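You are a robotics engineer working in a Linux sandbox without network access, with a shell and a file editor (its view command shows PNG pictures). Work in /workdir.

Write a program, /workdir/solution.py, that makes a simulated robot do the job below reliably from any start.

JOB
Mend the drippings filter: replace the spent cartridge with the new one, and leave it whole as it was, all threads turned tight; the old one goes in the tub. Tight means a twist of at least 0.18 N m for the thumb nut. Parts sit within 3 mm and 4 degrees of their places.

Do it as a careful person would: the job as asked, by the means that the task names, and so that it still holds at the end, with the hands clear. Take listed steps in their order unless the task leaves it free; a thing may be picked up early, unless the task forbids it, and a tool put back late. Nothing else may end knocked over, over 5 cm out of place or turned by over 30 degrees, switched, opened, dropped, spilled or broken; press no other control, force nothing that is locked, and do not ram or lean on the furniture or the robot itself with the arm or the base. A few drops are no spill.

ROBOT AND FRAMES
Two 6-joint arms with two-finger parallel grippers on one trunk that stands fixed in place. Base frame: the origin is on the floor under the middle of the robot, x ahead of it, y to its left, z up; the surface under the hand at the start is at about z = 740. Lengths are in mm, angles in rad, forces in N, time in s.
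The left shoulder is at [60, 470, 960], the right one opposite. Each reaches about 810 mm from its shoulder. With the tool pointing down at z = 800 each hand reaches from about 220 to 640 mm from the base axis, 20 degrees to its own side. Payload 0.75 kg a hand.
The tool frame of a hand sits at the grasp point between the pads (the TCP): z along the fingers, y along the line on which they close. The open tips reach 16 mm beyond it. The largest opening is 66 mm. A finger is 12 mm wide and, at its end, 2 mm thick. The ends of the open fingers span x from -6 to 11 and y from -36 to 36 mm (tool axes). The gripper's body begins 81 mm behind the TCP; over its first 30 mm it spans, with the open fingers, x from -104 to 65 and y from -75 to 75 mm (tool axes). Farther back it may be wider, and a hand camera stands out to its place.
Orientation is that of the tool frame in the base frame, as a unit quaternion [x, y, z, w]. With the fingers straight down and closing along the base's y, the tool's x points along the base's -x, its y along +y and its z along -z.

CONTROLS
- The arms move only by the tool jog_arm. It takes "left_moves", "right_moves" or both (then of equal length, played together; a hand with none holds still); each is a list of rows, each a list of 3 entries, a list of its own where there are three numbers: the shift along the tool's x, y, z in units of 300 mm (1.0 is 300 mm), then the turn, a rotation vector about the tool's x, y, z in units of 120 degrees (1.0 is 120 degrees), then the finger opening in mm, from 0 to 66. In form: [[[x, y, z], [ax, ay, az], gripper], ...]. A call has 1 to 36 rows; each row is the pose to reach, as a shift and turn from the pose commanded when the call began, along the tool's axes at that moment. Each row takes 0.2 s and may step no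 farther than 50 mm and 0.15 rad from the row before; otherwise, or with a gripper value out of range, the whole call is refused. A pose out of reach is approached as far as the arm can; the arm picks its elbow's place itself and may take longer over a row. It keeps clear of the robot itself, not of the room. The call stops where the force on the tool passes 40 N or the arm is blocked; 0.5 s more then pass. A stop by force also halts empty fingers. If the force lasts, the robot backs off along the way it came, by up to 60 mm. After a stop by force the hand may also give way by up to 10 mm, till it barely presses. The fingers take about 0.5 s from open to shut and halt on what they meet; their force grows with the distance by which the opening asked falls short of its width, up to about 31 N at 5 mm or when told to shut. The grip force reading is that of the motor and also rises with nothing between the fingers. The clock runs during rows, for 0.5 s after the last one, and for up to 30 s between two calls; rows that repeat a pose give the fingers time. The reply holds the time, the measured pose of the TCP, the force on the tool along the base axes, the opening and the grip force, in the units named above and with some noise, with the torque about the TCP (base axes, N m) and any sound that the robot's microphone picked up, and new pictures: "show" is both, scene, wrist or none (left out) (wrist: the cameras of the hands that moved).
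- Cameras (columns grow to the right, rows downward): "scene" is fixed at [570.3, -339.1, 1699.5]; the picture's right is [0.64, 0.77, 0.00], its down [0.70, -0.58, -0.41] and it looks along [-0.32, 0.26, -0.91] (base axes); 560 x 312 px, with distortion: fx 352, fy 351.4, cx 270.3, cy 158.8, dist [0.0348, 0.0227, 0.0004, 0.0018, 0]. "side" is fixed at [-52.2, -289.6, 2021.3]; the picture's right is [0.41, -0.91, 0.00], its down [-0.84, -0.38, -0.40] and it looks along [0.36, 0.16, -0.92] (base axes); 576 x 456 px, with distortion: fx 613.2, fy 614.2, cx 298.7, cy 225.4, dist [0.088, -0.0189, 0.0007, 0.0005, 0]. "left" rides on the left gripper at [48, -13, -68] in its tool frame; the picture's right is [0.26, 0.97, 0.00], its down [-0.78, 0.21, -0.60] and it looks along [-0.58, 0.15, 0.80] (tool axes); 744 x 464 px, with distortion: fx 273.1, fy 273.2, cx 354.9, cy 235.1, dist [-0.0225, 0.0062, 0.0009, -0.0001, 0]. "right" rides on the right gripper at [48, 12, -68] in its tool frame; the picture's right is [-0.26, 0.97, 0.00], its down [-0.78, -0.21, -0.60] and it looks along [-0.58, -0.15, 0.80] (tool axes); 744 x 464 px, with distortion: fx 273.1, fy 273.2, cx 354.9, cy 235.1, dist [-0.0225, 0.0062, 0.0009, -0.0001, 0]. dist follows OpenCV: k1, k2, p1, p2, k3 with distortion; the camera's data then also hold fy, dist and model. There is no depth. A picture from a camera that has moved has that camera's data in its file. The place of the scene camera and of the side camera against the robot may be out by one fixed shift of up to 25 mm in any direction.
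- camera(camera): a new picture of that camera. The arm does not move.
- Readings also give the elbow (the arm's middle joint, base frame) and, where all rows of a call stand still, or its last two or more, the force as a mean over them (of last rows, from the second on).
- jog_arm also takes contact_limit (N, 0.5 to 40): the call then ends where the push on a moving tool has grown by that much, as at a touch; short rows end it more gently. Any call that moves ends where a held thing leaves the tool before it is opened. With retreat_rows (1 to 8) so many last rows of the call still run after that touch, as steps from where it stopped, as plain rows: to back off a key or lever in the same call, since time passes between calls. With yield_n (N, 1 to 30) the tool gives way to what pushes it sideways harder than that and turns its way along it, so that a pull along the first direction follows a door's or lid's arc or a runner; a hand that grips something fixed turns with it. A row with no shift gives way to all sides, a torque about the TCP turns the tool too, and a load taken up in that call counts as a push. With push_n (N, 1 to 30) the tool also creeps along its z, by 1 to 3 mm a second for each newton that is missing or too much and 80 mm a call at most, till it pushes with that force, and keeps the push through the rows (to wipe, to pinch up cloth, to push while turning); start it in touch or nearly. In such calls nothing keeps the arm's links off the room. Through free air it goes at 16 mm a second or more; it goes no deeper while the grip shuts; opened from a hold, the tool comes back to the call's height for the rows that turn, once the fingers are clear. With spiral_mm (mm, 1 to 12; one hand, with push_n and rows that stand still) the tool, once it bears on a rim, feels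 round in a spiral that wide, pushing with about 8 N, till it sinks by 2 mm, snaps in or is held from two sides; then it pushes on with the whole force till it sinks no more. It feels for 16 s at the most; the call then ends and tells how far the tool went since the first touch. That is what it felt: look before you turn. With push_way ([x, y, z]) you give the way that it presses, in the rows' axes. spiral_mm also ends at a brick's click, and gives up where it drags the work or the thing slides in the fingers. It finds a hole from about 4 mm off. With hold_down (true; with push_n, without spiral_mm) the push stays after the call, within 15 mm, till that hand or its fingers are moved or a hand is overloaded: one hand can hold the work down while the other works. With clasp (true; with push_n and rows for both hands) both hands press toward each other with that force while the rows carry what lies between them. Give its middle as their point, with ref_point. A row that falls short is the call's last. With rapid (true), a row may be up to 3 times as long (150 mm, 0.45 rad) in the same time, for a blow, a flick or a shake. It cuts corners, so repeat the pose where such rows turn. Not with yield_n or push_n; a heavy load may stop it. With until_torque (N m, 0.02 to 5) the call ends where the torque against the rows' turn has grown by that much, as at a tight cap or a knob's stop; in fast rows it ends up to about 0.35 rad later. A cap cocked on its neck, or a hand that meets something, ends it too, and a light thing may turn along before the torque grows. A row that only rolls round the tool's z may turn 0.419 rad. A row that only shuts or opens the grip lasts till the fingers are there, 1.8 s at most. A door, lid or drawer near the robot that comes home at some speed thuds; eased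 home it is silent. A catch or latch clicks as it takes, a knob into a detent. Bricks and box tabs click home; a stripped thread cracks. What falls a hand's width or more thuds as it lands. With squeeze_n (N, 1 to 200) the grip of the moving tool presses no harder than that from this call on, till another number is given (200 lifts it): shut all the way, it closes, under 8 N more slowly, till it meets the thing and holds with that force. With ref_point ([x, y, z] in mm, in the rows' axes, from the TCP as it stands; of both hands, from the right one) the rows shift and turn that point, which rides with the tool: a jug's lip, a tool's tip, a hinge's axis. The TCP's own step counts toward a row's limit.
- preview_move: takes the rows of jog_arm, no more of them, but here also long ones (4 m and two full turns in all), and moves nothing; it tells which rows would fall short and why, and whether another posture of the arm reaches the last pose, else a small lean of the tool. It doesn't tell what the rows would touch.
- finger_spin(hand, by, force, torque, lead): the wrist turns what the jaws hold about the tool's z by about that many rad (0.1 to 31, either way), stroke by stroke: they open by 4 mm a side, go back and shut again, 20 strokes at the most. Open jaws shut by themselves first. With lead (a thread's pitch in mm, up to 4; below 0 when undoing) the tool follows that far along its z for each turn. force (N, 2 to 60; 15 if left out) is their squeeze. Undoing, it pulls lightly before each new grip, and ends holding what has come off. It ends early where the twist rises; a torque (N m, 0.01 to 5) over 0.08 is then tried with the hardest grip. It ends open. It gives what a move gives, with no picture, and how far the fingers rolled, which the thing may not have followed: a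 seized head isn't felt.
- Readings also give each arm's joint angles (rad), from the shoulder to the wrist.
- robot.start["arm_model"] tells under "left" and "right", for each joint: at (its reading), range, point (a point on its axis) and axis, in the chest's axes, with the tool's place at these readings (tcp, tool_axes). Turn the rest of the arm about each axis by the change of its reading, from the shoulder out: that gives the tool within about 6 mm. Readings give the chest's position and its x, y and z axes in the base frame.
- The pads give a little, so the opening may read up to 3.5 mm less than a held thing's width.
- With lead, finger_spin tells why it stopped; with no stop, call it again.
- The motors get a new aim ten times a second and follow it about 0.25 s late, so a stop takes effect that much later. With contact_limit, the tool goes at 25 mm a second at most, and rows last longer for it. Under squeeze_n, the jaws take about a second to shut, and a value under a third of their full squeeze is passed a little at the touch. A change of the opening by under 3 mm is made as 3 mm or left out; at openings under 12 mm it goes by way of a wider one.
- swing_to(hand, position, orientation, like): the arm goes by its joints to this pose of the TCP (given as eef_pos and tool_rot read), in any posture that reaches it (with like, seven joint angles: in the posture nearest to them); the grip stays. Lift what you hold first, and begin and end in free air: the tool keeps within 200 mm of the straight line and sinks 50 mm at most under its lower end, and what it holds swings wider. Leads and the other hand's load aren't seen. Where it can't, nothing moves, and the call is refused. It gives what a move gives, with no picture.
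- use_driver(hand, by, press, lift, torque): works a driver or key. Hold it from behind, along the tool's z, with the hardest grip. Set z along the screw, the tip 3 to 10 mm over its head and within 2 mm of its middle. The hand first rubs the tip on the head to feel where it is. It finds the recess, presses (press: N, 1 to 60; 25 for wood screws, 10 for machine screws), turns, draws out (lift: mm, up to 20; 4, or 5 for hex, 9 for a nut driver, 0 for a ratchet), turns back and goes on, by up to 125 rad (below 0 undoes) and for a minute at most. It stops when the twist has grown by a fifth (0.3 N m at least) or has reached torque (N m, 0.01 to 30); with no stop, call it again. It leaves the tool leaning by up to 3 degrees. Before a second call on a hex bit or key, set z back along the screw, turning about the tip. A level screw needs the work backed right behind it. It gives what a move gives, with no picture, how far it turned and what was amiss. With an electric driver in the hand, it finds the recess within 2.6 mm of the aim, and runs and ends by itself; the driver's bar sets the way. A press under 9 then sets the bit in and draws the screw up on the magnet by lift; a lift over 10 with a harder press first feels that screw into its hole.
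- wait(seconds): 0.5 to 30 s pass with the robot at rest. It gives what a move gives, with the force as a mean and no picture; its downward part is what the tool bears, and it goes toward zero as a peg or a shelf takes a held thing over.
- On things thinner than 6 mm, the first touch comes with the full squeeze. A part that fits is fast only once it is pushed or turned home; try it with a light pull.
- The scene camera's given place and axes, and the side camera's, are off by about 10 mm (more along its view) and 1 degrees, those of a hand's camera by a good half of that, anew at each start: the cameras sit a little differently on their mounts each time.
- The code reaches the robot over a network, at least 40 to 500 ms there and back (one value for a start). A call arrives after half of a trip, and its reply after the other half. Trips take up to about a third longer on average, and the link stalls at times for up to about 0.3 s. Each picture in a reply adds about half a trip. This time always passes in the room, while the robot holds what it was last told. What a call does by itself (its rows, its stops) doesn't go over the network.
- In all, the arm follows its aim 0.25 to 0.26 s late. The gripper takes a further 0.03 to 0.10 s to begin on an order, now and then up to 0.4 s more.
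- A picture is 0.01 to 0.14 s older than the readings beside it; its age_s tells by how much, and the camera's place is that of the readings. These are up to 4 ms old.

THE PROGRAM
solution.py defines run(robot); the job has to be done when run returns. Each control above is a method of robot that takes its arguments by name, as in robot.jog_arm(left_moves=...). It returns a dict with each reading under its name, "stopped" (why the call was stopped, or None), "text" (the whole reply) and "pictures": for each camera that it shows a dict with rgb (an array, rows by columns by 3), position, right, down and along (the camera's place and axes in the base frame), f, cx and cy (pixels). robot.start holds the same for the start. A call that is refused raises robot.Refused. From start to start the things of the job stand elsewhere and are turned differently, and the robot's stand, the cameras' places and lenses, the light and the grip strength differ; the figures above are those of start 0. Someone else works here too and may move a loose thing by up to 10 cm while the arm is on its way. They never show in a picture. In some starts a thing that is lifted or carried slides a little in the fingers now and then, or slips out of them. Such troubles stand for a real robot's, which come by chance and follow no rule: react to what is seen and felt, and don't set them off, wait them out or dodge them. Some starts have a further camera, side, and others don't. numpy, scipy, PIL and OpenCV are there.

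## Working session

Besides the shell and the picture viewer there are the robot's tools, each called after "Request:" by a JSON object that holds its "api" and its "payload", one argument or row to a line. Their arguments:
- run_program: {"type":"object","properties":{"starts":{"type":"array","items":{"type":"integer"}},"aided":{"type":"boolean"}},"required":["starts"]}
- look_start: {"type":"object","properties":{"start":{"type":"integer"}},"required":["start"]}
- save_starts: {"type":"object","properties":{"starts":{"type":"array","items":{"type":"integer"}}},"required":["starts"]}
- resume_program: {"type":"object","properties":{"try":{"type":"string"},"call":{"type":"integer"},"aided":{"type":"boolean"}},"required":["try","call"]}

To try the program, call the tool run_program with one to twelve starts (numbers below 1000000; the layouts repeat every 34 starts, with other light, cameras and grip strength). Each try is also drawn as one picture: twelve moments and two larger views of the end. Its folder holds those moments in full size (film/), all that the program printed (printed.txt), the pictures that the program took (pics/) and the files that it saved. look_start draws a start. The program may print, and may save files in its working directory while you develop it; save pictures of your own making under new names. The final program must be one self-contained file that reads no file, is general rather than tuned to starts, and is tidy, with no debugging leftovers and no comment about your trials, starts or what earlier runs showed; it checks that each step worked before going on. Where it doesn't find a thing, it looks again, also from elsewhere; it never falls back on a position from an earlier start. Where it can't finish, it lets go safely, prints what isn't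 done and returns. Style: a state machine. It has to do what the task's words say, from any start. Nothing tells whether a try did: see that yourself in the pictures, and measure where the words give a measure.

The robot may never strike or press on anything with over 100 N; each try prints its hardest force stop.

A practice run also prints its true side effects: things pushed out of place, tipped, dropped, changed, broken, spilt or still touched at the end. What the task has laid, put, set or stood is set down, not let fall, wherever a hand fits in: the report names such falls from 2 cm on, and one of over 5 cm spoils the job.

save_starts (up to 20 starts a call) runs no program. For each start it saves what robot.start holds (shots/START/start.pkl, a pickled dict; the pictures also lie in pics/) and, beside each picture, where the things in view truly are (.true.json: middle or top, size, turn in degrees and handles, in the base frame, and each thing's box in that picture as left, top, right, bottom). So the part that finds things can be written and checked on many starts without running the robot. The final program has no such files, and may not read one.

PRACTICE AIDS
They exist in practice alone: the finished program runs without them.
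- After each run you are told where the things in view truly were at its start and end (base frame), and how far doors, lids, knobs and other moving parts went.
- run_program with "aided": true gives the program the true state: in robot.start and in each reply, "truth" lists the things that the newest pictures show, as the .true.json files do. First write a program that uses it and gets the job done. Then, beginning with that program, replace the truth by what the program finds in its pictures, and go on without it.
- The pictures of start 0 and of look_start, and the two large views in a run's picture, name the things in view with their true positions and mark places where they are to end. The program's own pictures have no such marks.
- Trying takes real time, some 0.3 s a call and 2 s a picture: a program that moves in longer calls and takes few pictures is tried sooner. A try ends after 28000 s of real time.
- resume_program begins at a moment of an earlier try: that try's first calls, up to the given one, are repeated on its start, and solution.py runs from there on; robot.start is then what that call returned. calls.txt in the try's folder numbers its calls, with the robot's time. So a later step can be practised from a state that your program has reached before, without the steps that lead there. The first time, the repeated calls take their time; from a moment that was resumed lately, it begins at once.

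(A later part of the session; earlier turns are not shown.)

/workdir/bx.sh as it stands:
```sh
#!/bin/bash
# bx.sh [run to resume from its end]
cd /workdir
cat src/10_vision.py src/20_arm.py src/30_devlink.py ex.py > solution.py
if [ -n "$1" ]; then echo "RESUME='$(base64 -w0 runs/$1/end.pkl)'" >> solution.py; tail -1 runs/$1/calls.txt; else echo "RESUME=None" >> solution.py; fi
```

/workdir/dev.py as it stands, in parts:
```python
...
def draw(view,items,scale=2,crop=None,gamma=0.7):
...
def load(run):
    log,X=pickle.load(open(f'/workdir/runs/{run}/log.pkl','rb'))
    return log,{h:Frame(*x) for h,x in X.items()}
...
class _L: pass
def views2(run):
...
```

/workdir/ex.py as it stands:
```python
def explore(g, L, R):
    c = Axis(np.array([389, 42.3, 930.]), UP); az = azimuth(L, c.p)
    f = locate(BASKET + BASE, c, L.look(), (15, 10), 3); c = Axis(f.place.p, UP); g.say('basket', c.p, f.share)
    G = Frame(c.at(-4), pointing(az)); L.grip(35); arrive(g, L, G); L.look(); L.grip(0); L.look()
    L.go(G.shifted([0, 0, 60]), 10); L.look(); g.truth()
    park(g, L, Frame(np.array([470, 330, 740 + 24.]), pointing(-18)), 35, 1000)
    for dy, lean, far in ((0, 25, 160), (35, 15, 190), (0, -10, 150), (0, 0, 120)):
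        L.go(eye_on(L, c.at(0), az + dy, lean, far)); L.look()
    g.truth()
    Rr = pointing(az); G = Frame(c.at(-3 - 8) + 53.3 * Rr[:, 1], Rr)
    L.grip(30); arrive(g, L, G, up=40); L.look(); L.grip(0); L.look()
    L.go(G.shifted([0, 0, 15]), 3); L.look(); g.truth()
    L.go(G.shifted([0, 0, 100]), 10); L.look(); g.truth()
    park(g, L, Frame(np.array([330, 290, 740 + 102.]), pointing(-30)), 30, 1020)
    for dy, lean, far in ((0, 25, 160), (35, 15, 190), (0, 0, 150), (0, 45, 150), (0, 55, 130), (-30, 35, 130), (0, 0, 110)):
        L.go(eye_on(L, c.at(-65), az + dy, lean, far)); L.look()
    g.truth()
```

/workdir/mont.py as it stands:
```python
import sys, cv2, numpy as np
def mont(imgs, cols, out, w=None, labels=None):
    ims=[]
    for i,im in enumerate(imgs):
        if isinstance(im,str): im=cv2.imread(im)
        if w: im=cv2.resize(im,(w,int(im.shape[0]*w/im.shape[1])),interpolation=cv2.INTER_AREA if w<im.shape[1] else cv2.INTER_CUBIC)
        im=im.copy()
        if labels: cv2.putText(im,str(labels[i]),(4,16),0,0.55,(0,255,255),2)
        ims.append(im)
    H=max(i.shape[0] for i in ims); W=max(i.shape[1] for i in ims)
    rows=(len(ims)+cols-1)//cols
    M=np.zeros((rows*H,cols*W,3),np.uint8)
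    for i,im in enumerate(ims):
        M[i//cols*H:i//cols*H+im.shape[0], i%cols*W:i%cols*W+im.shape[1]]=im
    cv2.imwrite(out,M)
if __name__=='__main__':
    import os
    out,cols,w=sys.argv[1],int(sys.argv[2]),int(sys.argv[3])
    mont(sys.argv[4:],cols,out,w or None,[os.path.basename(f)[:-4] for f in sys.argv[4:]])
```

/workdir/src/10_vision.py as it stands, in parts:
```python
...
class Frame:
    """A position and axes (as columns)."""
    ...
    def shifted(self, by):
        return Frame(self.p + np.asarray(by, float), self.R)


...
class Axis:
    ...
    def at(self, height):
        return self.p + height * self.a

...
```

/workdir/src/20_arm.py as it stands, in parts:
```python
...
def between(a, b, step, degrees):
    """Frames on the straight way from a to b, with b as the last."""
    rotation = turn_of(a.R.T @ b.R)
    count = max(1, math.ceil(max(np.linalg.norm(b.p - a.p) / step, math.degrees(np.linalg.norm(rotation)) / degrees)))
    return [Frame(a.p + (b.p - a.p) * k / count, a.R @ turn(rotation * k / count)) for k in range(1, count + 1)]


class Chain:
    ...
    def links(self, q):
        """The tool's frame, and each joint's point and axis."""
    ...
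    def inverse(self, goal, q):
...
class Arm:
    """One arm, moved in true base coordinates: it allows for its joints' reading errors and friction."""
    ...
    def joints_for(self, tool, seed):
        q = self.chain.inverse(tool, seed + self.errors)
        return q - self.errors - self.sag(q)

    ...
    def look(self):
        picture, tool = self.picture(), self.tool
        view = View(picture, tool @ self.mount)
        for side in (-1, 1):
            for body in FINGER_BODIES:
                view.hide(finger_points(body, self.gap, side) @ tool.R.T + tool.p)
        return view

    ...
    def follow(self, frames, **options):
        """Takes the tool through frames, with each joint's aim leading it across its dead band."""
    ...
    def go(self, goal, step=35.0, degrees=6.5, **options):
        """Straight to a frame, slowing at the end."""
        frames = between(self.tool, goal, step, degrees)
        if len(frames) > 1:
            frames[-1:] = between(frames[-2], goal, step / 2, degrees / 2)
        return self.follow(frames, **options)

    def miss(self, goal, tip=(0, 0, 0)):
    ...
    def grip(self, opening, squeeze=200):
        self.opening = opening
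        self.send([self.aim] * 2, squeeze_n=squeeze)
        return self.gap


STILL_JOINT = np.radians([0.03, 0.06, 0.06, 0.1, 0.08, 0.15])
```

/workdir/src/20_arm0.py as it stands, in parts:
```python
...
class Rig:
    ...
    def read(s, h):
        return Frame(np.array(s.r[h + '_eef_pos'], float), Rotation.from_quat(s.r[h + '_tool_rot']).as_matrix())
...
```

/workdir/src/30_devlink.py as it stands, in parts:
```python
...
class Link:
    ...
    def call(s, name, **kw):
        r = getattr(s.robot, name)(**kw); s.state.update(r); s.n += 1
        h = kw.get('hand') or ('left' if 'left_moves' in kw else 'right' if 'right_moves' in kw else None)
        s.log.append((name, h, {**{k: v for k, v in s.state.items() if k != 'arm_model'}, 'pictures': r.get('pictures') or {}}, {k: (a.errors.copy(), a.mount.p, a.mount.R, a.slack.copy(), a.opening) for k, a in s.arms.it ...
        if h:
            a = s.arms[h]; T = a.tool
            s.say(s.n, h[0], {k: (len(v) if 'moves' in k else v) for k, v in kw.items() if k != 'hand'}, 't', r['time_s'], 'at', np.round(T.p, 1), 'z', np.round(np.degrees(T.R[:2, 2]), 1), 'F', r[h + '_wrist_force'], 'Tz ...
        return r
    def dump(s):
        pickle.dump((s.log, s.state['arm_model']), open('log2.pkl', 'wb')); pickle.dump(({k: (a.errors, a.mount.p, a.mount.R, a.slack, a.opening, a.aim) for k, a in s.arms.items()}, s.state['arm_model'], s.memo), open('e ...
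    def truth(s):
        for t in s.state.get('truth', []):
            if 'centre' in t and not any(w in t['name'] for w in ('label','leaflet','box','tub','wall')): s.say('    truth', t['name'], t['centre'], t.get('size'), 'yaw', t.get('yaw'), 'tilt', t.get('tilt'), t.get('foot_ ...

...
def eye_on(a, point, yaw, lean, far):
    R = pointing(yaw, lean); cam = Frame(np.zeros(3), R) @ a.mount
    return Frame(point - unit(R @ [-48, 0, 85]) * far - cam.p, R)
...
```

```bash
cd /workdir && ls runs/011_start0/pics/*left.png | tail -n +2| head -15 | xargs python mont.py tmp/m.png 4 480; cat runs/011_start0/log.txt | cut -c1-250 | grep -v "left_moves: 1}" | sed 's/left_moves/n/' | head -90
```

```text
1 l {n: 1, show: wrist} t 83.0 at [390.2  64.7 968.6] z [-0.1  0.1] F [-10.6, 13.7, -4.9] Tz -0.03 gap 65.7 0.0  
basket [388.88  41.99 929.79] 0.79
2 l {n: 2, squeeze_n: 200} t 85.1 at [390.1  64.2 969. ] z [-0.2  0.3] F [-6.8, 8.7, -1.9] Tz -0.05 gap 34.9 0.0  
7 l {n: 4} t 90.5 at [388.4  43.1 923.8] z [-0.1  0.1] F [2.6, -3.6, 4.9] Tz -0.01 gap 34.9 0.1  
settled True [-0.04  0.47  0.27] 0.29
9 l {n: 1, show: wrist} t 92.3 at [389.   41.4 925.7] z [-0.1 -0. ] F [-12.7, 15.8, -3.3] Tz 0.02 gap 34.9 0.1  
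10 l {n: 2, squeeze_n: 200} t 93.8 at [389.4  41.4 925.6] z [ 0.  -0.1] F [-12.6, 16.3, 0.0] Tz -0.01 gap 13.0 31.2  
11 l {n: 1, show: wrist} t 94.7 at [389.7  41.1 925.8] z [ 0.  -0.1] F [-10.0, 14.6, 1.0] Tz -0.03 gap 13.0 30.7  
12 l {n: 7} t 97.0 at [388.3  42.4 985. ] z [ 0.1 -0.4] F [-14.5, 18.5, -8.3] Tz 0.02 gap 13.0 30.9  
13 l {n: 1, show: wrist} t 97.9 at [388.4  42.3 985.2] z [ 0.1 -0.4] F [-14.6, 18.0, -8.2] Tz 0.02 gap 13.0 31.1  
    truth drippings crock [397.0, 43.0, 816.0] [127.0, 127.0, 152.0] yaw -112.0 tilt 0 [740.0, 892.0] 
    truth new cartridge [396.0, -121.0, 757.0] [53.0, 51.0, 34.0] yaw -10.0 tilt 0 [740.0, 774.0] 
    truth hopper sleeve [397.0, 43.0, 875.0] [109.0, 109.0, 110.0] yaw -112.0 tilt 0 [820.0, 930.0] 
    truth strainer basket [396.0, 44.0, 978.0] [117.0, 117.0, 28.0] yaw -112.0 tilt 0 [963.0, 992.0] 
    truth filter lid [331.0, 393.0, 759.0] [116.0, 116.0, 39.0] yaw -76.0 tilt 0 [740.0, 779.0] 
14 l {n: 10} t 100.8 at [ 473.1  328.8 1007.8] z [ 0.2 -0.6] F [14.1, -5.7, 1.6] Tz 0.01 gap 13.0 30.7  
15 l {n: 9} t 103.3 at [472.7 329.  783.7] z [-0.3 -0.4] F [2.1, -0.8, 2.2] Tz 0.03 gap 13.0 31.4  
16 l {n: 1, show: wrist} t 104.2 at [472.6 328.9 783.2] z [-0.3 -0.4] F [2.6, -0.2, 3.6] Tz 0.05 gap 13.0 31.2  
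17 l {n: 12, contact_limit: 4} t 107.4 at [471.8 328.8 760.9] z [ 0.3 -0.3] F [-3.6, 0.5, 0.3] Tz 0.07 gap 13.0 31.2 stopped in row 11 (left hand): the force on the tool changed by as much as was asked; the commanded pose now lies on the row
18 l {n: 2, squeeze_n: 200} t 108.7 at [471.8 329.  761. ] z [ 0.3 -0.1] F [-2.8, 1.3, 0.2] Tz 0.03 gap 35.1 0.1  
19 l {n: 3} t 110.0 at [469.2 330.  811.6] z [-0.2 -0.1] F [-0.8, 0.5, -8.4] Tz 0.02 gap 35.1 0.0  
20 l {n: 1, show: wrist} t 110.9 at [469.4 329.7 812.1] z [-0.2 -0.1] F [0.1, 0.4, -8.0] Tz 0.01 gap 35.1 0.0  
    truth drippings crock [397.0, 43.0, 816.0] [127.0, 127.0, 152.0] yaw -112.0 tilt 0 [740.0, 892.0] 
    truth new cartridge [396.0, -121.0, 757.0] [53.0, 51.0, 34.0] yaw -10.0 tilt 0 [740.0, 774.0] 
    truth hopper sleeve [397.0, 43.0, 875.0] [109.0, 109.0, 110.0] yaw -112.0 tilt 0 [820.0, 930.0] 
    truth strainer basket [478.0, 330.0, 754.0] [117.0, 117.0, 28.0] yaw -77.0 tilt 0 [740.0, 768.0] 
    truth filter lid [331.0, 393.0, 759.0] [116.0, 116.0, 39.0] yaw -76.0 tilt 0 [740.0, 779.0] 
21 l {n: 7} t 113.2 at [469.2 331.5 999. ] z [-0.2  0.4] F [0.4, -0.2, -6.5] Tz 0.0 gap 35.1 0.0  
22 l {n: 2, squeeze_n: 200} t 114.5 at [ 469.1  331.7 1000.3] z [-0.1  0.4] F [4.4, -1.6, -1.7] Tz 0.0 gap 65.9 0.1  
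23 l {n: 9} t 117.1 at [357.1 102.4 982.9] z [ 14.1 -18.6] F [-0.1, 1.3, 4.8] Tz -0.01 gap 65.9 0.1  
24 l {n: 1, show: wrist} t 118.0 at [356.9 102.1 982.4] z [ 14.1 -18.6] F [-1.1, 2.5, 3.7] Tz -0.03 gap 65.9 0.1  
25 l {n: 7} t 120.3 at [ 318.5   73.4 1014.3] z [14.4 -4.9] F [-5.8, 12.6, -5.7] Tz -0.08 gap 65.9 0.1  
26 l {n: 1, show: wrist} t 121.3 at [ 318.2   73.  1014.3] z [14.4 -4.8] F [-6.1, 13.1, -4.6] Tz -0.09 gap 65.9 0.0  
27 l {n: 8} t 124.0 at [382.4  63.3 994.7] z [-7.2  8.7] F [-7.0, 8.5, -2.5] Tz -0.01 gap 65.9 0.1  
28 l {n: 1, show: wrist} t 125.0 at [382.6  62.9 995.1] z [-7.1  8.7] F [-7.7, 8.8, -2.7] Tz -0.03 gap 65.9 0.2  
29 l {n: 3} t 126.4 at [389.6  62.3 981. ] z [0.4 0.5] F [13.8, -18.1, 4.4] Tz 0.02 gap 65.9 0.0  
30 l {n: 1, show: wrist} t 127.3 at [388.7  63.3 978. ] z [0.3 0.5] F [13.6, -19.8, 4.0] Tz 0.06 gap 65.9 0.0  
    truth drippings crock [397.0, 43.0, 816.0] [127.0, 127.0, 152.0] yaw -112.0 tilt 0 [740.0, 892.0] 
    truth red seal disc [397.0, 43.0, 831.0] [57.0, 55.0, 6.0] yaw -112.0 tilt 0 [828.0, 834.0] 
    truth new cartridge [396.0, -121.0, 757.0] [53.0, 51.0, 34.0] yaw -10.0 tilt 0 [740.0, 774.0] 
    truth clamp disc [397.0, 43.0, 874.0] [57.0, 55.0, 12.0] yaw -112.0 tilt 0 [868.0, 880.0] 
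    truth hopper sleeve [397.0, 43.0, 875.0] [109.0, 109.0, 110.0] yaw -112.0 tilt 0 [820.0, 930.0] 
    truth strainer basket [478.0, 330.0, 754.0] [117.0, 117.0, 28.0] yaw -77.0 tilt 0 [740.0, 768.0] 
    truth filter lid [331.0, 393.0, 759.0] [116.0, 116.0, 39.0] yaw -76.0 tilt 0 [740.0, 779.0] 
    truth thumb nut [397.0, 43.0, 887.0] [28.0, 28.0, 15.0] yaw -112.0 tilt 0 [880.0, 895.0] 
    truth spent cartridge [397.0, 43.0, 851.0] [53.0, 51.0, 34.0] yaw -112.0 tilt 0 [834.0, 868.0] 
31 l {n: 2, squeeze_n: 200} t 128.8 at [388.7  63.5 978.1] z [0.3 0.5] F [14.5, -17.1, 3.7] Tz 0.01 gap 30.0 0.1  
32 l {n: 3} t 130.1 at [432.5  75.5 955.5] z [-0.4  0.2] F [-13.8, 15.4, -4.6] Tz 0.03 gap 30.0 0.0  
36 l {n: 4} t 134.5 at [430.2  73.7 917.5] z [-0.2 -0.1] F [2.1, -2.3, 4.6] Tz 0.0 gap 30.0 0.1  
settled True [ 0.33  0.31 -1.3 ] 0.17
40 l {n: 1, show: wrist} t 138.3 at [430.7  74.2 919.7] z [ 0.  -0.2] F [-2.3, 1.3, 3.5] Tz 0.02 gap 30.0 0.0  
41 l {n: 2, squeeze_n: 200} t 139.7 at [430.7  74.1 919.3] z [ 0.  -0.2] F [-11.7, 11.6, -0.3] Tz 0.05 gap 3.4 30.6  
42 l {n: 1, show: wrist} t 140.7 at [430.8  74.  919.3] z [ 0.  -0.2] F [-11.0, 10.8, 0.7] Tz 0.14 gap 3.4 30.6  
43 l {n: 6} t 142.7 at [430.9  74.7 930.4] z [-0.2  0.1] F [-1.1, 1.8, -9.3] Tz 0.0 gap 3.4 31.1  
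44 l {n: 1, show: wrist} t 143.7 at [431.   74.6 930.9] z [-0.1  0. ] F [-0.9, 0.1, -8.8] Tz 0.04 gap 3.4 30.3  
    truth drippings crock [397.0, 43.0, 816.0] [127.0, 127.0, 152.0] yaw -112.0 tilt 0 [740.0, 892.0] 
    truth red seal disc [397.0, 43.0, 831.0] [57.0, 55.0, 6.0] yaw -112.0 tilt 0 [828.0, 834.0] 
    truth new cartridge [396.0, -121.0, 757.0] [53.0, 51.0, 34.0] yaw -10.0 tilt 0 [740.0, 774.0] 
    truth clamp disc [397.0, 43.0, 874.0] [57.0, 55.0, 12.0] yaw -112.0 tilt 0 [868.0, 880.0] 
    truth hopper sleeve [397.0, 46.0, 886.0] [109.0, 109.0, 110.0] yaw -114.0 tilt 1 [829.0, 942.0] 
    truth strainer basket [478.0, 330.0, 754.0] [117.0, 117.0, 28.0] yaw -77.0 tilt 0 [740.0, 768.0] 
    truth filter lid [331.0, 393.0, 759.0] [116.0, 116.0, 39.0] yaw -76.0 tilt 0 [740.0, 779.0] 
    truth thumb nut [397.0, 43.0, 887.0] [28.0, 28.0, 15.0] yaw -112.0 tilt 0 [880.0, 895.0] 
    truth spent cartridge [397.0, 43.0, 851.0] [53.0, 51.0, 34.0] yaw -112.0 tilt 0 [834.0, 868.0] 
45 l {n: 10} t 146.5 at [ 432.7   74.5 1012.1] z [-0.4  0.4] F [-16.2, 17.1, -9.9] Tz -0.02 gap 3.4 30.9  
46 l {n: 1, show: wrist} t 147.4 at [ 432.8   74.4 1012.2] z [-0.4  0.5] F [-16.1, 16.2, -10.8] Tz -0.02 gap 3.4 31.2  
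    truth drippings crock [397.0, 43.0, 816.0] [127.0, 127.0, 152.0] yaw -112.0 tilt 0 [740.0, 892.0] 
    truth red seal disc [397.0, 43.0, 831.0] [57.0, 55.0, 6.0] yaw -112.0 tilt 0 [828.0, 834.0] 
    truth new cartridge [396.0, -121.0, 757.0] [53.0, 51.0, 34.0] yaw -10.0 tilt 0 [740.0, 774.0] 
    truth clamp disc [397.0, 43.0, 874.0] [57.0, 55.0, 12.0] yaw -112.0 tilt 0 [868.0, 880.0] 
    truth hopper sleeve [397.0, 47.0, 967.0] [109.0, 109.0, 110.0] yaw -114.0 tilt 1 [910.0, 1023.0] 
    truth strainer basket [478.0, 330.0, 754.0] [117.0, 117.0, 28.0] yaw -77.0 tilt 0 [740.0, 768.0] 
    truth filter lid [331.0, 393.0, 759.0] [116.0, 116.0, 39.0] yaw -76.0 tilt 0 [740.0, 779.0] 
    truth thumb nut [397.0, 43.0, 887.0] [28.0, 28.0, 15.0] yaw -112.0 tilt 0 [880.0, 895.0] 
    truth spent cartridge [397.0, 43.0, 851.0] [53.0, 51.0, 34.0] yaw -112.0 tilt 0 [834.0, 868.0] 
47 l {n: 8} t 148.8 at [423.8  92.1 975.7] z [-3.4  3.8] F [-15.6, 15.8, -8.5] Tz 0.01 gap 3.4 31.1 stopped in row 3 (left hand): the force on the tool passed its limit at 40 N (the readings are from after the stop); the commanded pose is no
48 l {n: 9} t 151.3 at [338.5 287.2 875.9] z [ 1.9 -1.3] F [3.0, 2.1, 14.3] Tz -0.31 gap 13.0 31.4  [stops so far: 1, the hardest at 40 N]
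49 l {n: 1, show: wrist} t 152.3 at [338.5 288.1 875.4] z [ 1.9 -1.1] F [3.3, 1.8, 12.9] Tz -0.27 gap 12.8 30.8  [stops so far: 1, the hardest at 40 N]
50 l {n: 17, contact_limit: 4} t 153.7 at [339.1 288.6 874.8] z [ 2.1 -1.3] F [-1.1, 3.7, 1.8] Tz -0.23 gap 12.8 30.8 stopped in row 1 (left hand): the force on the tool changed by as much as was asked; the commanded pose now lies on the row
51 l {n: 2, squeeze_n: 200} t 155.6 at [339.2 289.4 874.6] z [ 2.1 -1.2] F [0.0, -0.1, -0.4] Tz -0.04 gap 30.0 0.6  [stops so far: 1, the hardest at 40 N]
53 l {n: 1, show: wrist} t 157.4 at [329.5 291.5 889.4] z [-0.3  0.6] F [0.1, 1.7, -9.7] Tz -0.02 gap 30.0 0.8  [stops so far: 1, the hardest at 40 N]
    truth drippings crock [377.0, 130.0, 829.0] [127.0, 127.0, 152.0] yaw -114.0 tilt 56 [714.0, 944.0] 
    truth new cartridge [396.0, -121.0, 757.0] [53.0, 51.0, 34.0] yaw -10.0 tilt 0 [740.0, 774.0] 
    truth hopper sleeve [329.0, 232.0, 871.0] [109.0, 109.0, 110.0] yaw -110.0 tilt 48 [778.0, 965.0] 
    truth strainer basket [478.0, 330.0, 754.0] [117.0, 117.0, 28.0] yaw -77.0 tilt 0 [740.0, 768.0] 
    truth filter lid [331.0, 393.0, 759.0] [116.0, 116.0, 39.0] yaw -76.0 tilt 0 [740.0, 779.0] 
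54 l {n: 5} t 159.3 at [ 330.7  290.9 1021.3] z [ 0.2 -0.1] F [1.0, -2.3, -7.8] Tz 0.01 gap 29.8 0.1  [stops so far: 1, the hardest at 40 N]
55 l {n: 2, squeeze_n: 200} t 160.6 at [ 330.6  290.5 1022.4] z [ 0.  -0.2] F [2.1, -1.5, -5.5] Tz -0.01 gap 65.9 0.1  [stops so far: 1, the hardest at 40 N]
56 l {n: 8} t 162.9 at [356.2 101.8 914.3] z [ 13.8 -18.3] F [-7.2, 8.2, 0.1] Tz -0.02 gap 65.9 0.1  [stops so far: 1, the hardest at 40 N]
57 l {n: 1, show: wrist} t 163.9 at [356.8 100.7 914.1] z [ 13.9 -18.5] F [-6.1, 8.9, 2.0] Tz -0.01 gap 65.9 0.1  [stops so far: 1, the hardest at 40 N]
```

View /workdir/tmp/m.png

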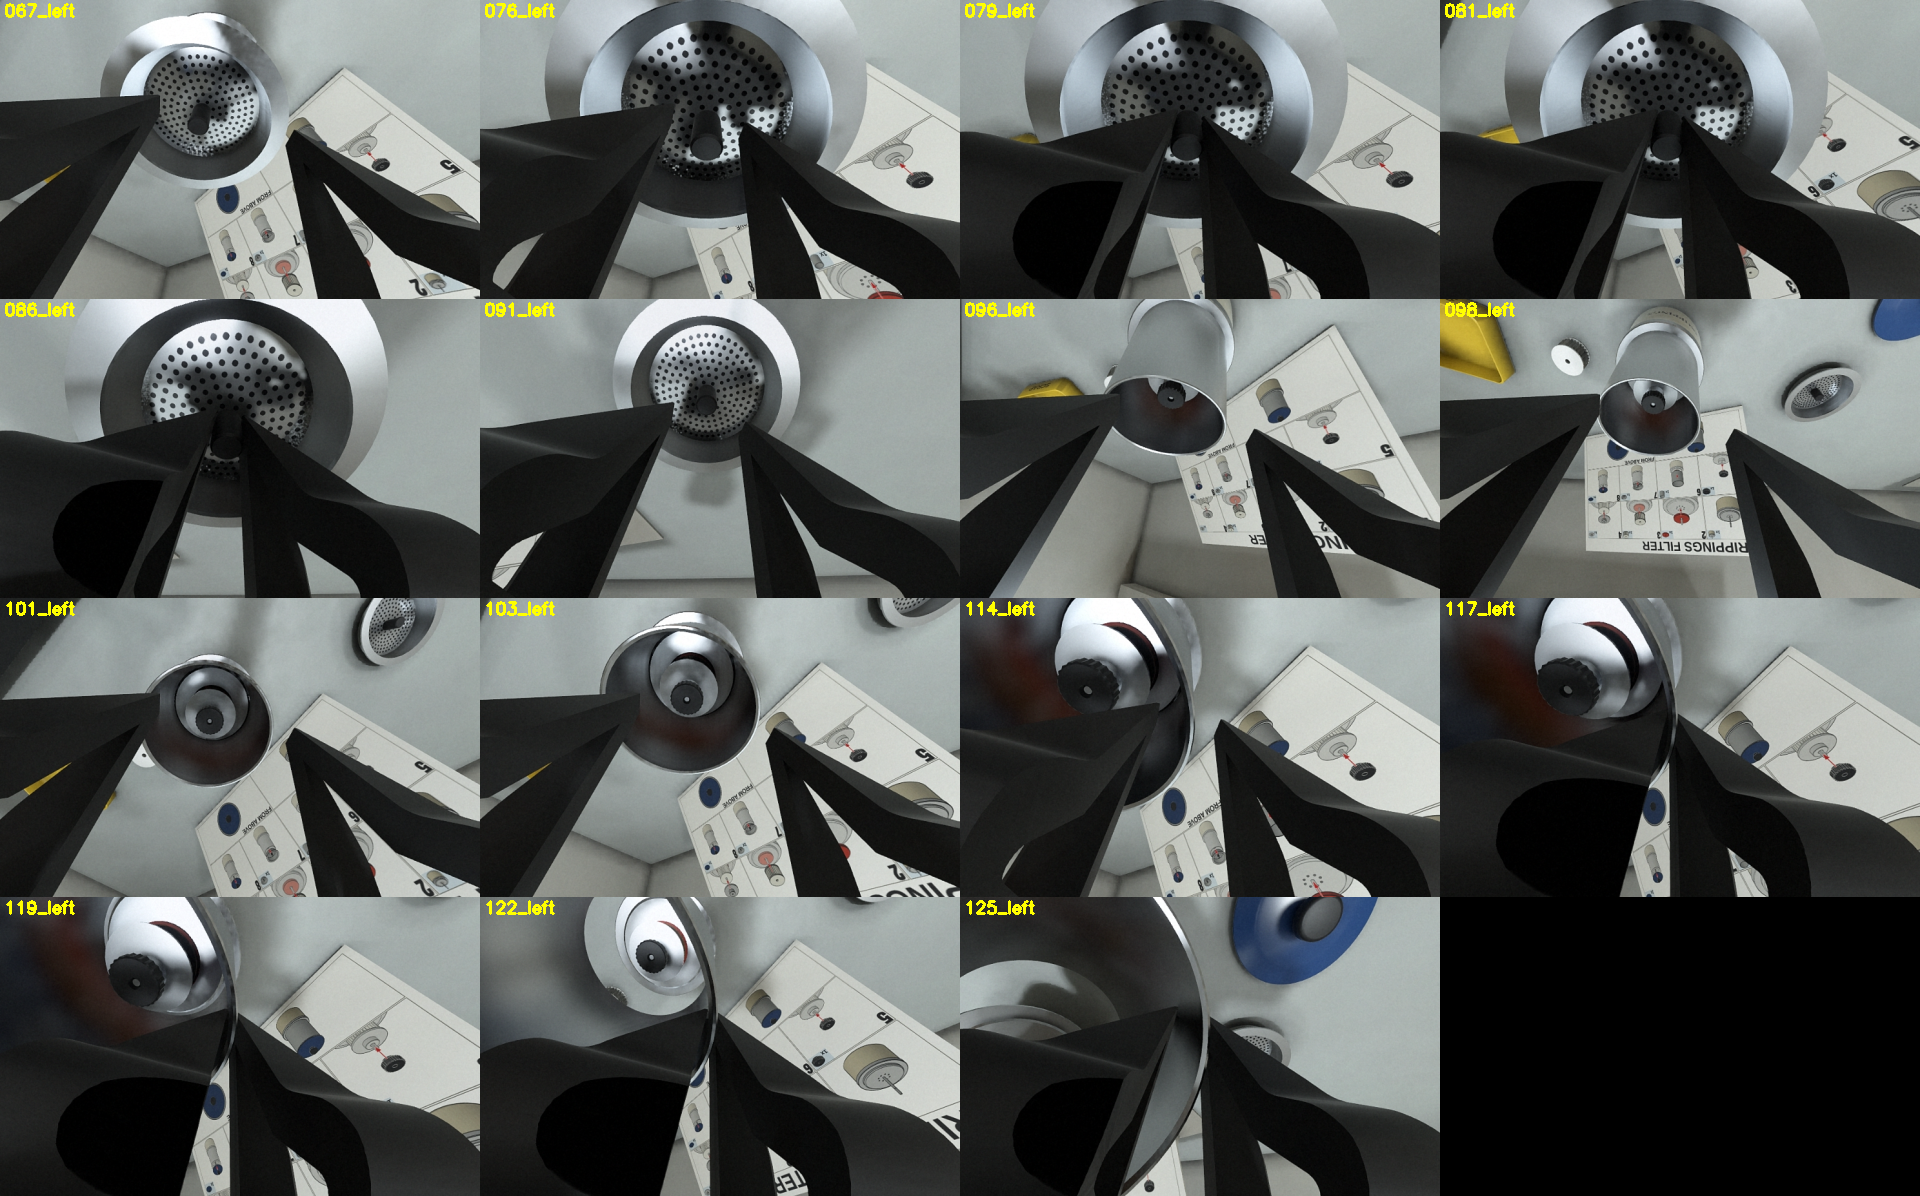

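```bash
cd /workdir && cat > t1.py <<'E'
from dev import *
log,model=pickle.load(open('runs/011_start0/log2.pkl','rb'))
for i in (39,42,43,44,45,46):
    st=log[i][2]; print(i+1,st['left_eef_pos'],st['left_joint angles'],st['left_wrist_force'],st['left_ft_torque'])
print(log[46][2]['stopped']); print(log[46][2]['text'][-400:]); print(np.degrees(log[46][3]['left'][3]))
print(log[16][2]['stopped'])
E
python t1.py; ls runs/011_start0/film
```

```text
40 [435.8, 70.4, 922.9] [0.819, 0.716, 0.0, 0.937, -0.005, 1.45, -0.096] [-2.3, 1.3, 3.5] [0.21, 0.27, 0.02]
43 [436.0, 71.0, 933.6] [0.817, 0.716, 0.0, 0.902, -0.003, 1.491, -0.094] [-1.1, 1.8, -9.3] [-0.21, -0.31, 0.0]
44 [436.1, 70.9, 934.1] [0.817, 0.716, 0.0, 0.901, -0.003, 1.491, -0.094] [-0.9, 0.1, -8.8] [-0.21, -0.3, 0.04]
45 [437.5, 71.1, 1015.3] [0.815, 0.808, 0.0, 0.454, -0.007, 1.854, -0.094] [-16.2, 17.1, -9.9] [-0.18, -0.27, -0.02]
46 [437.6, 70.9, 1015.4] [0.815, 0.812, 0.0, 0.45, -0.007, 1.855, -0.094] [-16.1, 16.2, -10.8] [-0.15, -0.34, -0.02]
47 [428.6, 88.8, 978.3] [0.806, 0.723, 0.0, 0.744, -0.009, 1.731, -0.068] [-15.6, 15.8, -8.5] [-0.11, -0.31, 0.01]
stopped in row 3 (left hand): the force on the tool passed its limit at 40 N (the readings are from after the stop); the commanded pose is now the measured one
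.122]
right_elbow: [37.0, -487.1, 1264.1]
left joints allow a turn about the tool's z of: [2.967, -2.967]
chest position: [0.1, 0.0, 960.1]
chest axes: [[1.0, 0.0, 0.0], [0.0, 1.0, 0.0], [0.0, 0.0, 1.0]]
stops so far: 1, the hardest at 40 N
stopped in row 3 (left hand): the force on the tool passed its limit at 40 N (the readings are from after the stop); the commanded pose is now the measured one
[[ 0.51 -1.5  -0.71  0.14  0.33  0.17]
 [ 0.65 -0.97 -0.81 -0.25 -0.01  0.09]]
stopped in row 11 (left hand): the force on the tool changed by as much as was asked; the commanded pose now lies on the row's line, as far along as the tool got
00_0s.png
01_16s.png
02_32s.png
03_49s.png
04_61s.png
05_81s.png
06_92s.png
07_110s.png
08_124s.png
09_147s.png
10_164s.png
11_184s.png
```

```bash
cd /workdir && cat > t1.py <<'E'
from dev import *
from dev import _L
rows=[]
for run in ['005_start0','005_start12','005_start16','005_start20','005_start5','005_start7','006_start0','006_start16','007_start0','008_start0']:
    log,X=load(run); n=int(run.split('start')[1]); model=pickle.load(open(f'shots/{n}/start.pkl','rb'))['arm_model']
    for h in('left','right'):
        D=[]; last=None
        for tag,r,cmd in log:
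            if r.get('stopped'): break
            if 'left_eef_pos' not in r: continue
            l=_L(); l.state=dict(r,arm_model=model); a=Arm(l,h); q=a.q
            if last is not None and np.abs(q-last).max()<1e-4: continue
            last=q
            aim=a.chain.inverse(Frame(*cmd[h]),q)
            if aim[2]<0.45: break
            T,P,A=a.chain.links(q)
            tau=np.cross(A,T.p-P)@a.force/1000+A@np.array(r[h+'_ft_torque'])
            g=-np.cross(A,T.p-P)[:,2]/1000
            D.append(np.r_[np.degrees(aim-q),tau,g,q])
        if len(D)<20: continue
        D=np.array(D); out=[]
        for j in range(6):
            M=np.c_[D[:,6+j],np.ones(len(D))]
            if j in(1,2): M=np.c_[M,D[:,12+j]]
            c=np.linalg.lstsq(M,D[:,j],rcond=None)[0]; out.append('%s s%.2f/%.2f'%(np.round(c,2),np.std(D[:,j]-M@c),np.std(D[:,j])))
        print(run,h,len(D),' | '.join(out)); rows.append(D)
pickle.dump(rows,open('tmp/aimrows.pkl','wb'))
E
python t1.py
```

```text
Traceback (most recent call last):
  File "/workdir/t1.py", line 5, in <module>
    log,X=load(run); n=int(run.split('start')[1]); model=pickle.load(open(f'shots/{n}/start.pkl','rb'))['arm_model']
          ~~~~^^^^^
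  File "/workdir/dev.py", line 26, in load
    log,X=pickle.load(open(f'/workdir/runs/{run}/log.pkl','rb'))
    ^^^^^
ValueError: too many values to unpack (expected 2)
```

```bash
cd /workdir && sed -i "s/    log,X=load(run); n=/    log=pickle.load(open(f'runs\/{run}\/log.pkl','rb')); log=log[0] if isinstance(log,tuple) else log; n=/" t1.py && python t1.py
```

```text
Traceback (most recent call last):
  File "/workdir/t1.py", line 8, in <module>
    for tag,r,cmd in log:
        ^^^^^^^^^
ValueError: not enough values to unpack (expected 3, got 2)
```

```bash
cd /workdir && python - <<'E'
s=open('src/30_devlink.py').read()
s=s.replace("a.slack.copy(), a.opening) for k, a in s.arms.items()}))","a.slack.copy(), a.opening, a.aim.copy(), kw) for k, a in s.arms.items()}))")
open('src/30_devlink.py','w').write(s)
s=open('src/20_arm.py').read()
s=s.replace('''        frames = between(self.tool, goal, step, degrees)
        if len(frames) > 1:
            frames[-1:] = between(frames[-2], goal, step / 2, degrees / 2)
        return self.follow(frames, **options)
''','''        fine, q = between(self.tool, goal, step / 8, degrees / 8), self.q
        effort = []
        for frame in fine:
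            last, q = q, self.joints_for(frame, q)
            effort.append(max(1 / 8, np.abs((q - last) / JOINT_STEP).max()))
        effort = np.cumsum(effort)
        total = effort[-1]
        count = math.ceil(total) + (total > 1)
        speed = np.minimum(1, np.minimum(np.arange(count) + 1, count - np.arange(count)) / 2)
        picks = np.searchsorted(effort, np.cumsum(speed) / speed.sum() * total - 1e-9)
        return self.follow([fine[k] for k in picks], **options)
''')
s=s.replace("STILL_JOINT =","JOINT_STEP = np.array([0.08, 0.06, 0.08, 0.12, 0.12, 0.14])\nSTILL_JOINT =")
open('src/20_arm.py','w').write(s)
s=open('ex.py').read()
s=s.replace("""    for dy, lean, far in ((0, 25, 160), (35, 15, 190), (0, -10, 150), (0, 0, 120)):
        L.go(eye_on(L, c.at(0), az + dy, lean, far)); L.look()
    g.truth()
""","")
s=s.replace("G.shifted([0, 0, 100]), 10","G.shifted([0, 0, 95]), 10")
s=s.replace("L.grip(30); arrive","L.grip(30); L.go(G.shifted([0, 0, 60])); arrive")
open('ex.py','w').write(s)
E
./bx.sh 010_start0
```

```text
52 82.0 s jog_arm
```

Request:
{"api": "resume_program", "payload": {
  "try": "010_start0",
  "call": 52,
  "aided": true
}}

```text
start 0: the program ran to its end; ended at 181 s after 57 calls; force stops 0; side effects: none; picture: runs/012_start0/film.png
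truly, at the start (base frame, mm): drippings crock middle [397.0, 43.0, 816.0], turned -112.0 degrees; new cartridge middle [396.0, -121.0, 757.0], turned -10.0 degrees; hopper sleeve middle [397.0, 43.0, 875.0], turned -112.0 degrees; strainer basket middle [397.0, 43.0, 918.0], turned -112.0 degrees; filter lid middle [397.0, 43.0, 945.0], turned -112.0 degrees; scrap top [355.0, -305.0, 744.0], turned -113.0 degrees; tub middle [355.0, -305.0, 760.0], turned -113.0 degrees
truly, at the end (base frame, mm): drippings crock middle [397.0, 43.0, 816.0], turned -112.0 degrees; red seal disc middle [397.0, 43.0, 831.0], turned -112.0 degrees; new cartridge middle [396.0, -121.0, 757.0], turned -10.0 degrees; clamp disc middle [397.0, 43.0, 874.0], turned -112.0 degrees; hopper sleeve middle [278.0, 266.0, 795.0], turned -81.0 degrees; strainer basket middle [475.0, 331.0, 754.0], turned -77.0 degrees; filter lid middle [331.0, 393.0, 759.0], turned -76.0 degrees; thumb nut middle [397.0, 43.0, 887.0], turned -112.0 degrees; spent cartridge middle [397.0, 43.0, 851.0], turned -112.0 degrees; scrap top [355.0, -305.0, 744.0], turned -113.0 degrees; drippings filter leaflet middle [659.0, 24.0, 873.0], turned -75.0 degrees; tub middle [355.0, -305.0, 760.0], turned -113.0 degrees
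```

```bash
cd /workdir && cat > t1.py <<'E'
from dev import *
V=views2('012_start0')
c=np.array([389,42.3,860.])
mont([draw(v,[],2,(c,130)) for v in V[-7:]]+[draw(V[-8],[],1)[:, 100:620]],4,'tmp/m.png')
E
python t1.py; cat runs/012_start0/log.txt | cut -c1-150 | grep -v "left_moves: 1}" | grep -v truth| sed 's/left_moves/n/' | tail -26 | head -13
```

```text
32 l {n: 1, show: wrist} t 130.4 at [430.7  75.6 934.3] z [-0.1  0.1] F [2.9, -3.6, -4.9] Tz 0.0 gap 3.1 31.1  
33 l {n: 10} t 133.6 at [ 431.2   74.7 1011.5] z [-0.   0.2] F [-16.1, 19.8, -12.2] Tz -0.07 gap 3.1 31.3  
34 l {n: 1, show: wrist} t 134.5 at [ 431.3   74.4 1011.8] z [0.1 0.2] F [-17.1, 18.0, -11.1] Tz -0.05 gap 3.1 31.2  
35 l {n: 18} t 139.0 at [ 330.7  289.1 1022.1] z [-0.1  0.3] F [9.8, -8.0, 1.4] Tz 0.02 gap 3.1 30.7  
36 l {n: 7} t 141.2 at [332.6 289.5 863.2] z [ 0.4 -0.1] F [0.7, -1.2, 2.5] Tz 0.1 gap 3.1 30.5  
37 l {n: 1, show: wrist} t 142.1 at [332.7 289.8 862.1] z [ 0.4 -0.1] F [-0.1, -0.7, 2.3] Tz 0.06 gap 3.1 31.5  
38 l {n: 12, contact_limit: 4} t 145.2 at [329.2 292.4 840.4] z [0.3 0.1] F [-0.7, 1.1, -4.6] Tz 0.06 gap 3.1 30.7 stopped in row 11 (left ha
39 l {n: 2, squeeze_n: 200} t 146.5 at [327.9 293.  840.1] z [-0.2  0.2] F [-0.8, 1.1, -2.0] Tz -0.03 gap 30.2 0.0  
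40 l {n: 3} t 147.9 at [327.8 293.5 890. ] z [-0.8  0.3] F [-0.1, -1.1, -8.1] Tz 0.01 gap 30.2 0.0  
41 l {n: 1, show: wrist} t 148.8 at [328.  293.4 890.6] z [-0.7  0.2] F [-0.3, -0.5, -7.7] Tz -0.03 gap 30.2 0.1  
42 l {n: 5} t 150.7 at [ 333.   287.  1020.8] z [-0.3 -0.2] F [0.9, -1.3, -6.7] Tz -0.03 gap 30.2 0.1  
43 l {n: 2, squeeze_n: 200} t 152.0 at [ 332.9  287.2 1023. ] z [-0.3 -0. ] F [0.3, 1.1, -6.8] Tz -0.03 gap 65.9 0.1  
44 l {n: 8} t 154.5 at [351.7 100.3 920.8] z [ 13.8 -19.5] F [-6.8, 8.0, 0.1] Tz -0.04 gap 65.9 0.1  
```

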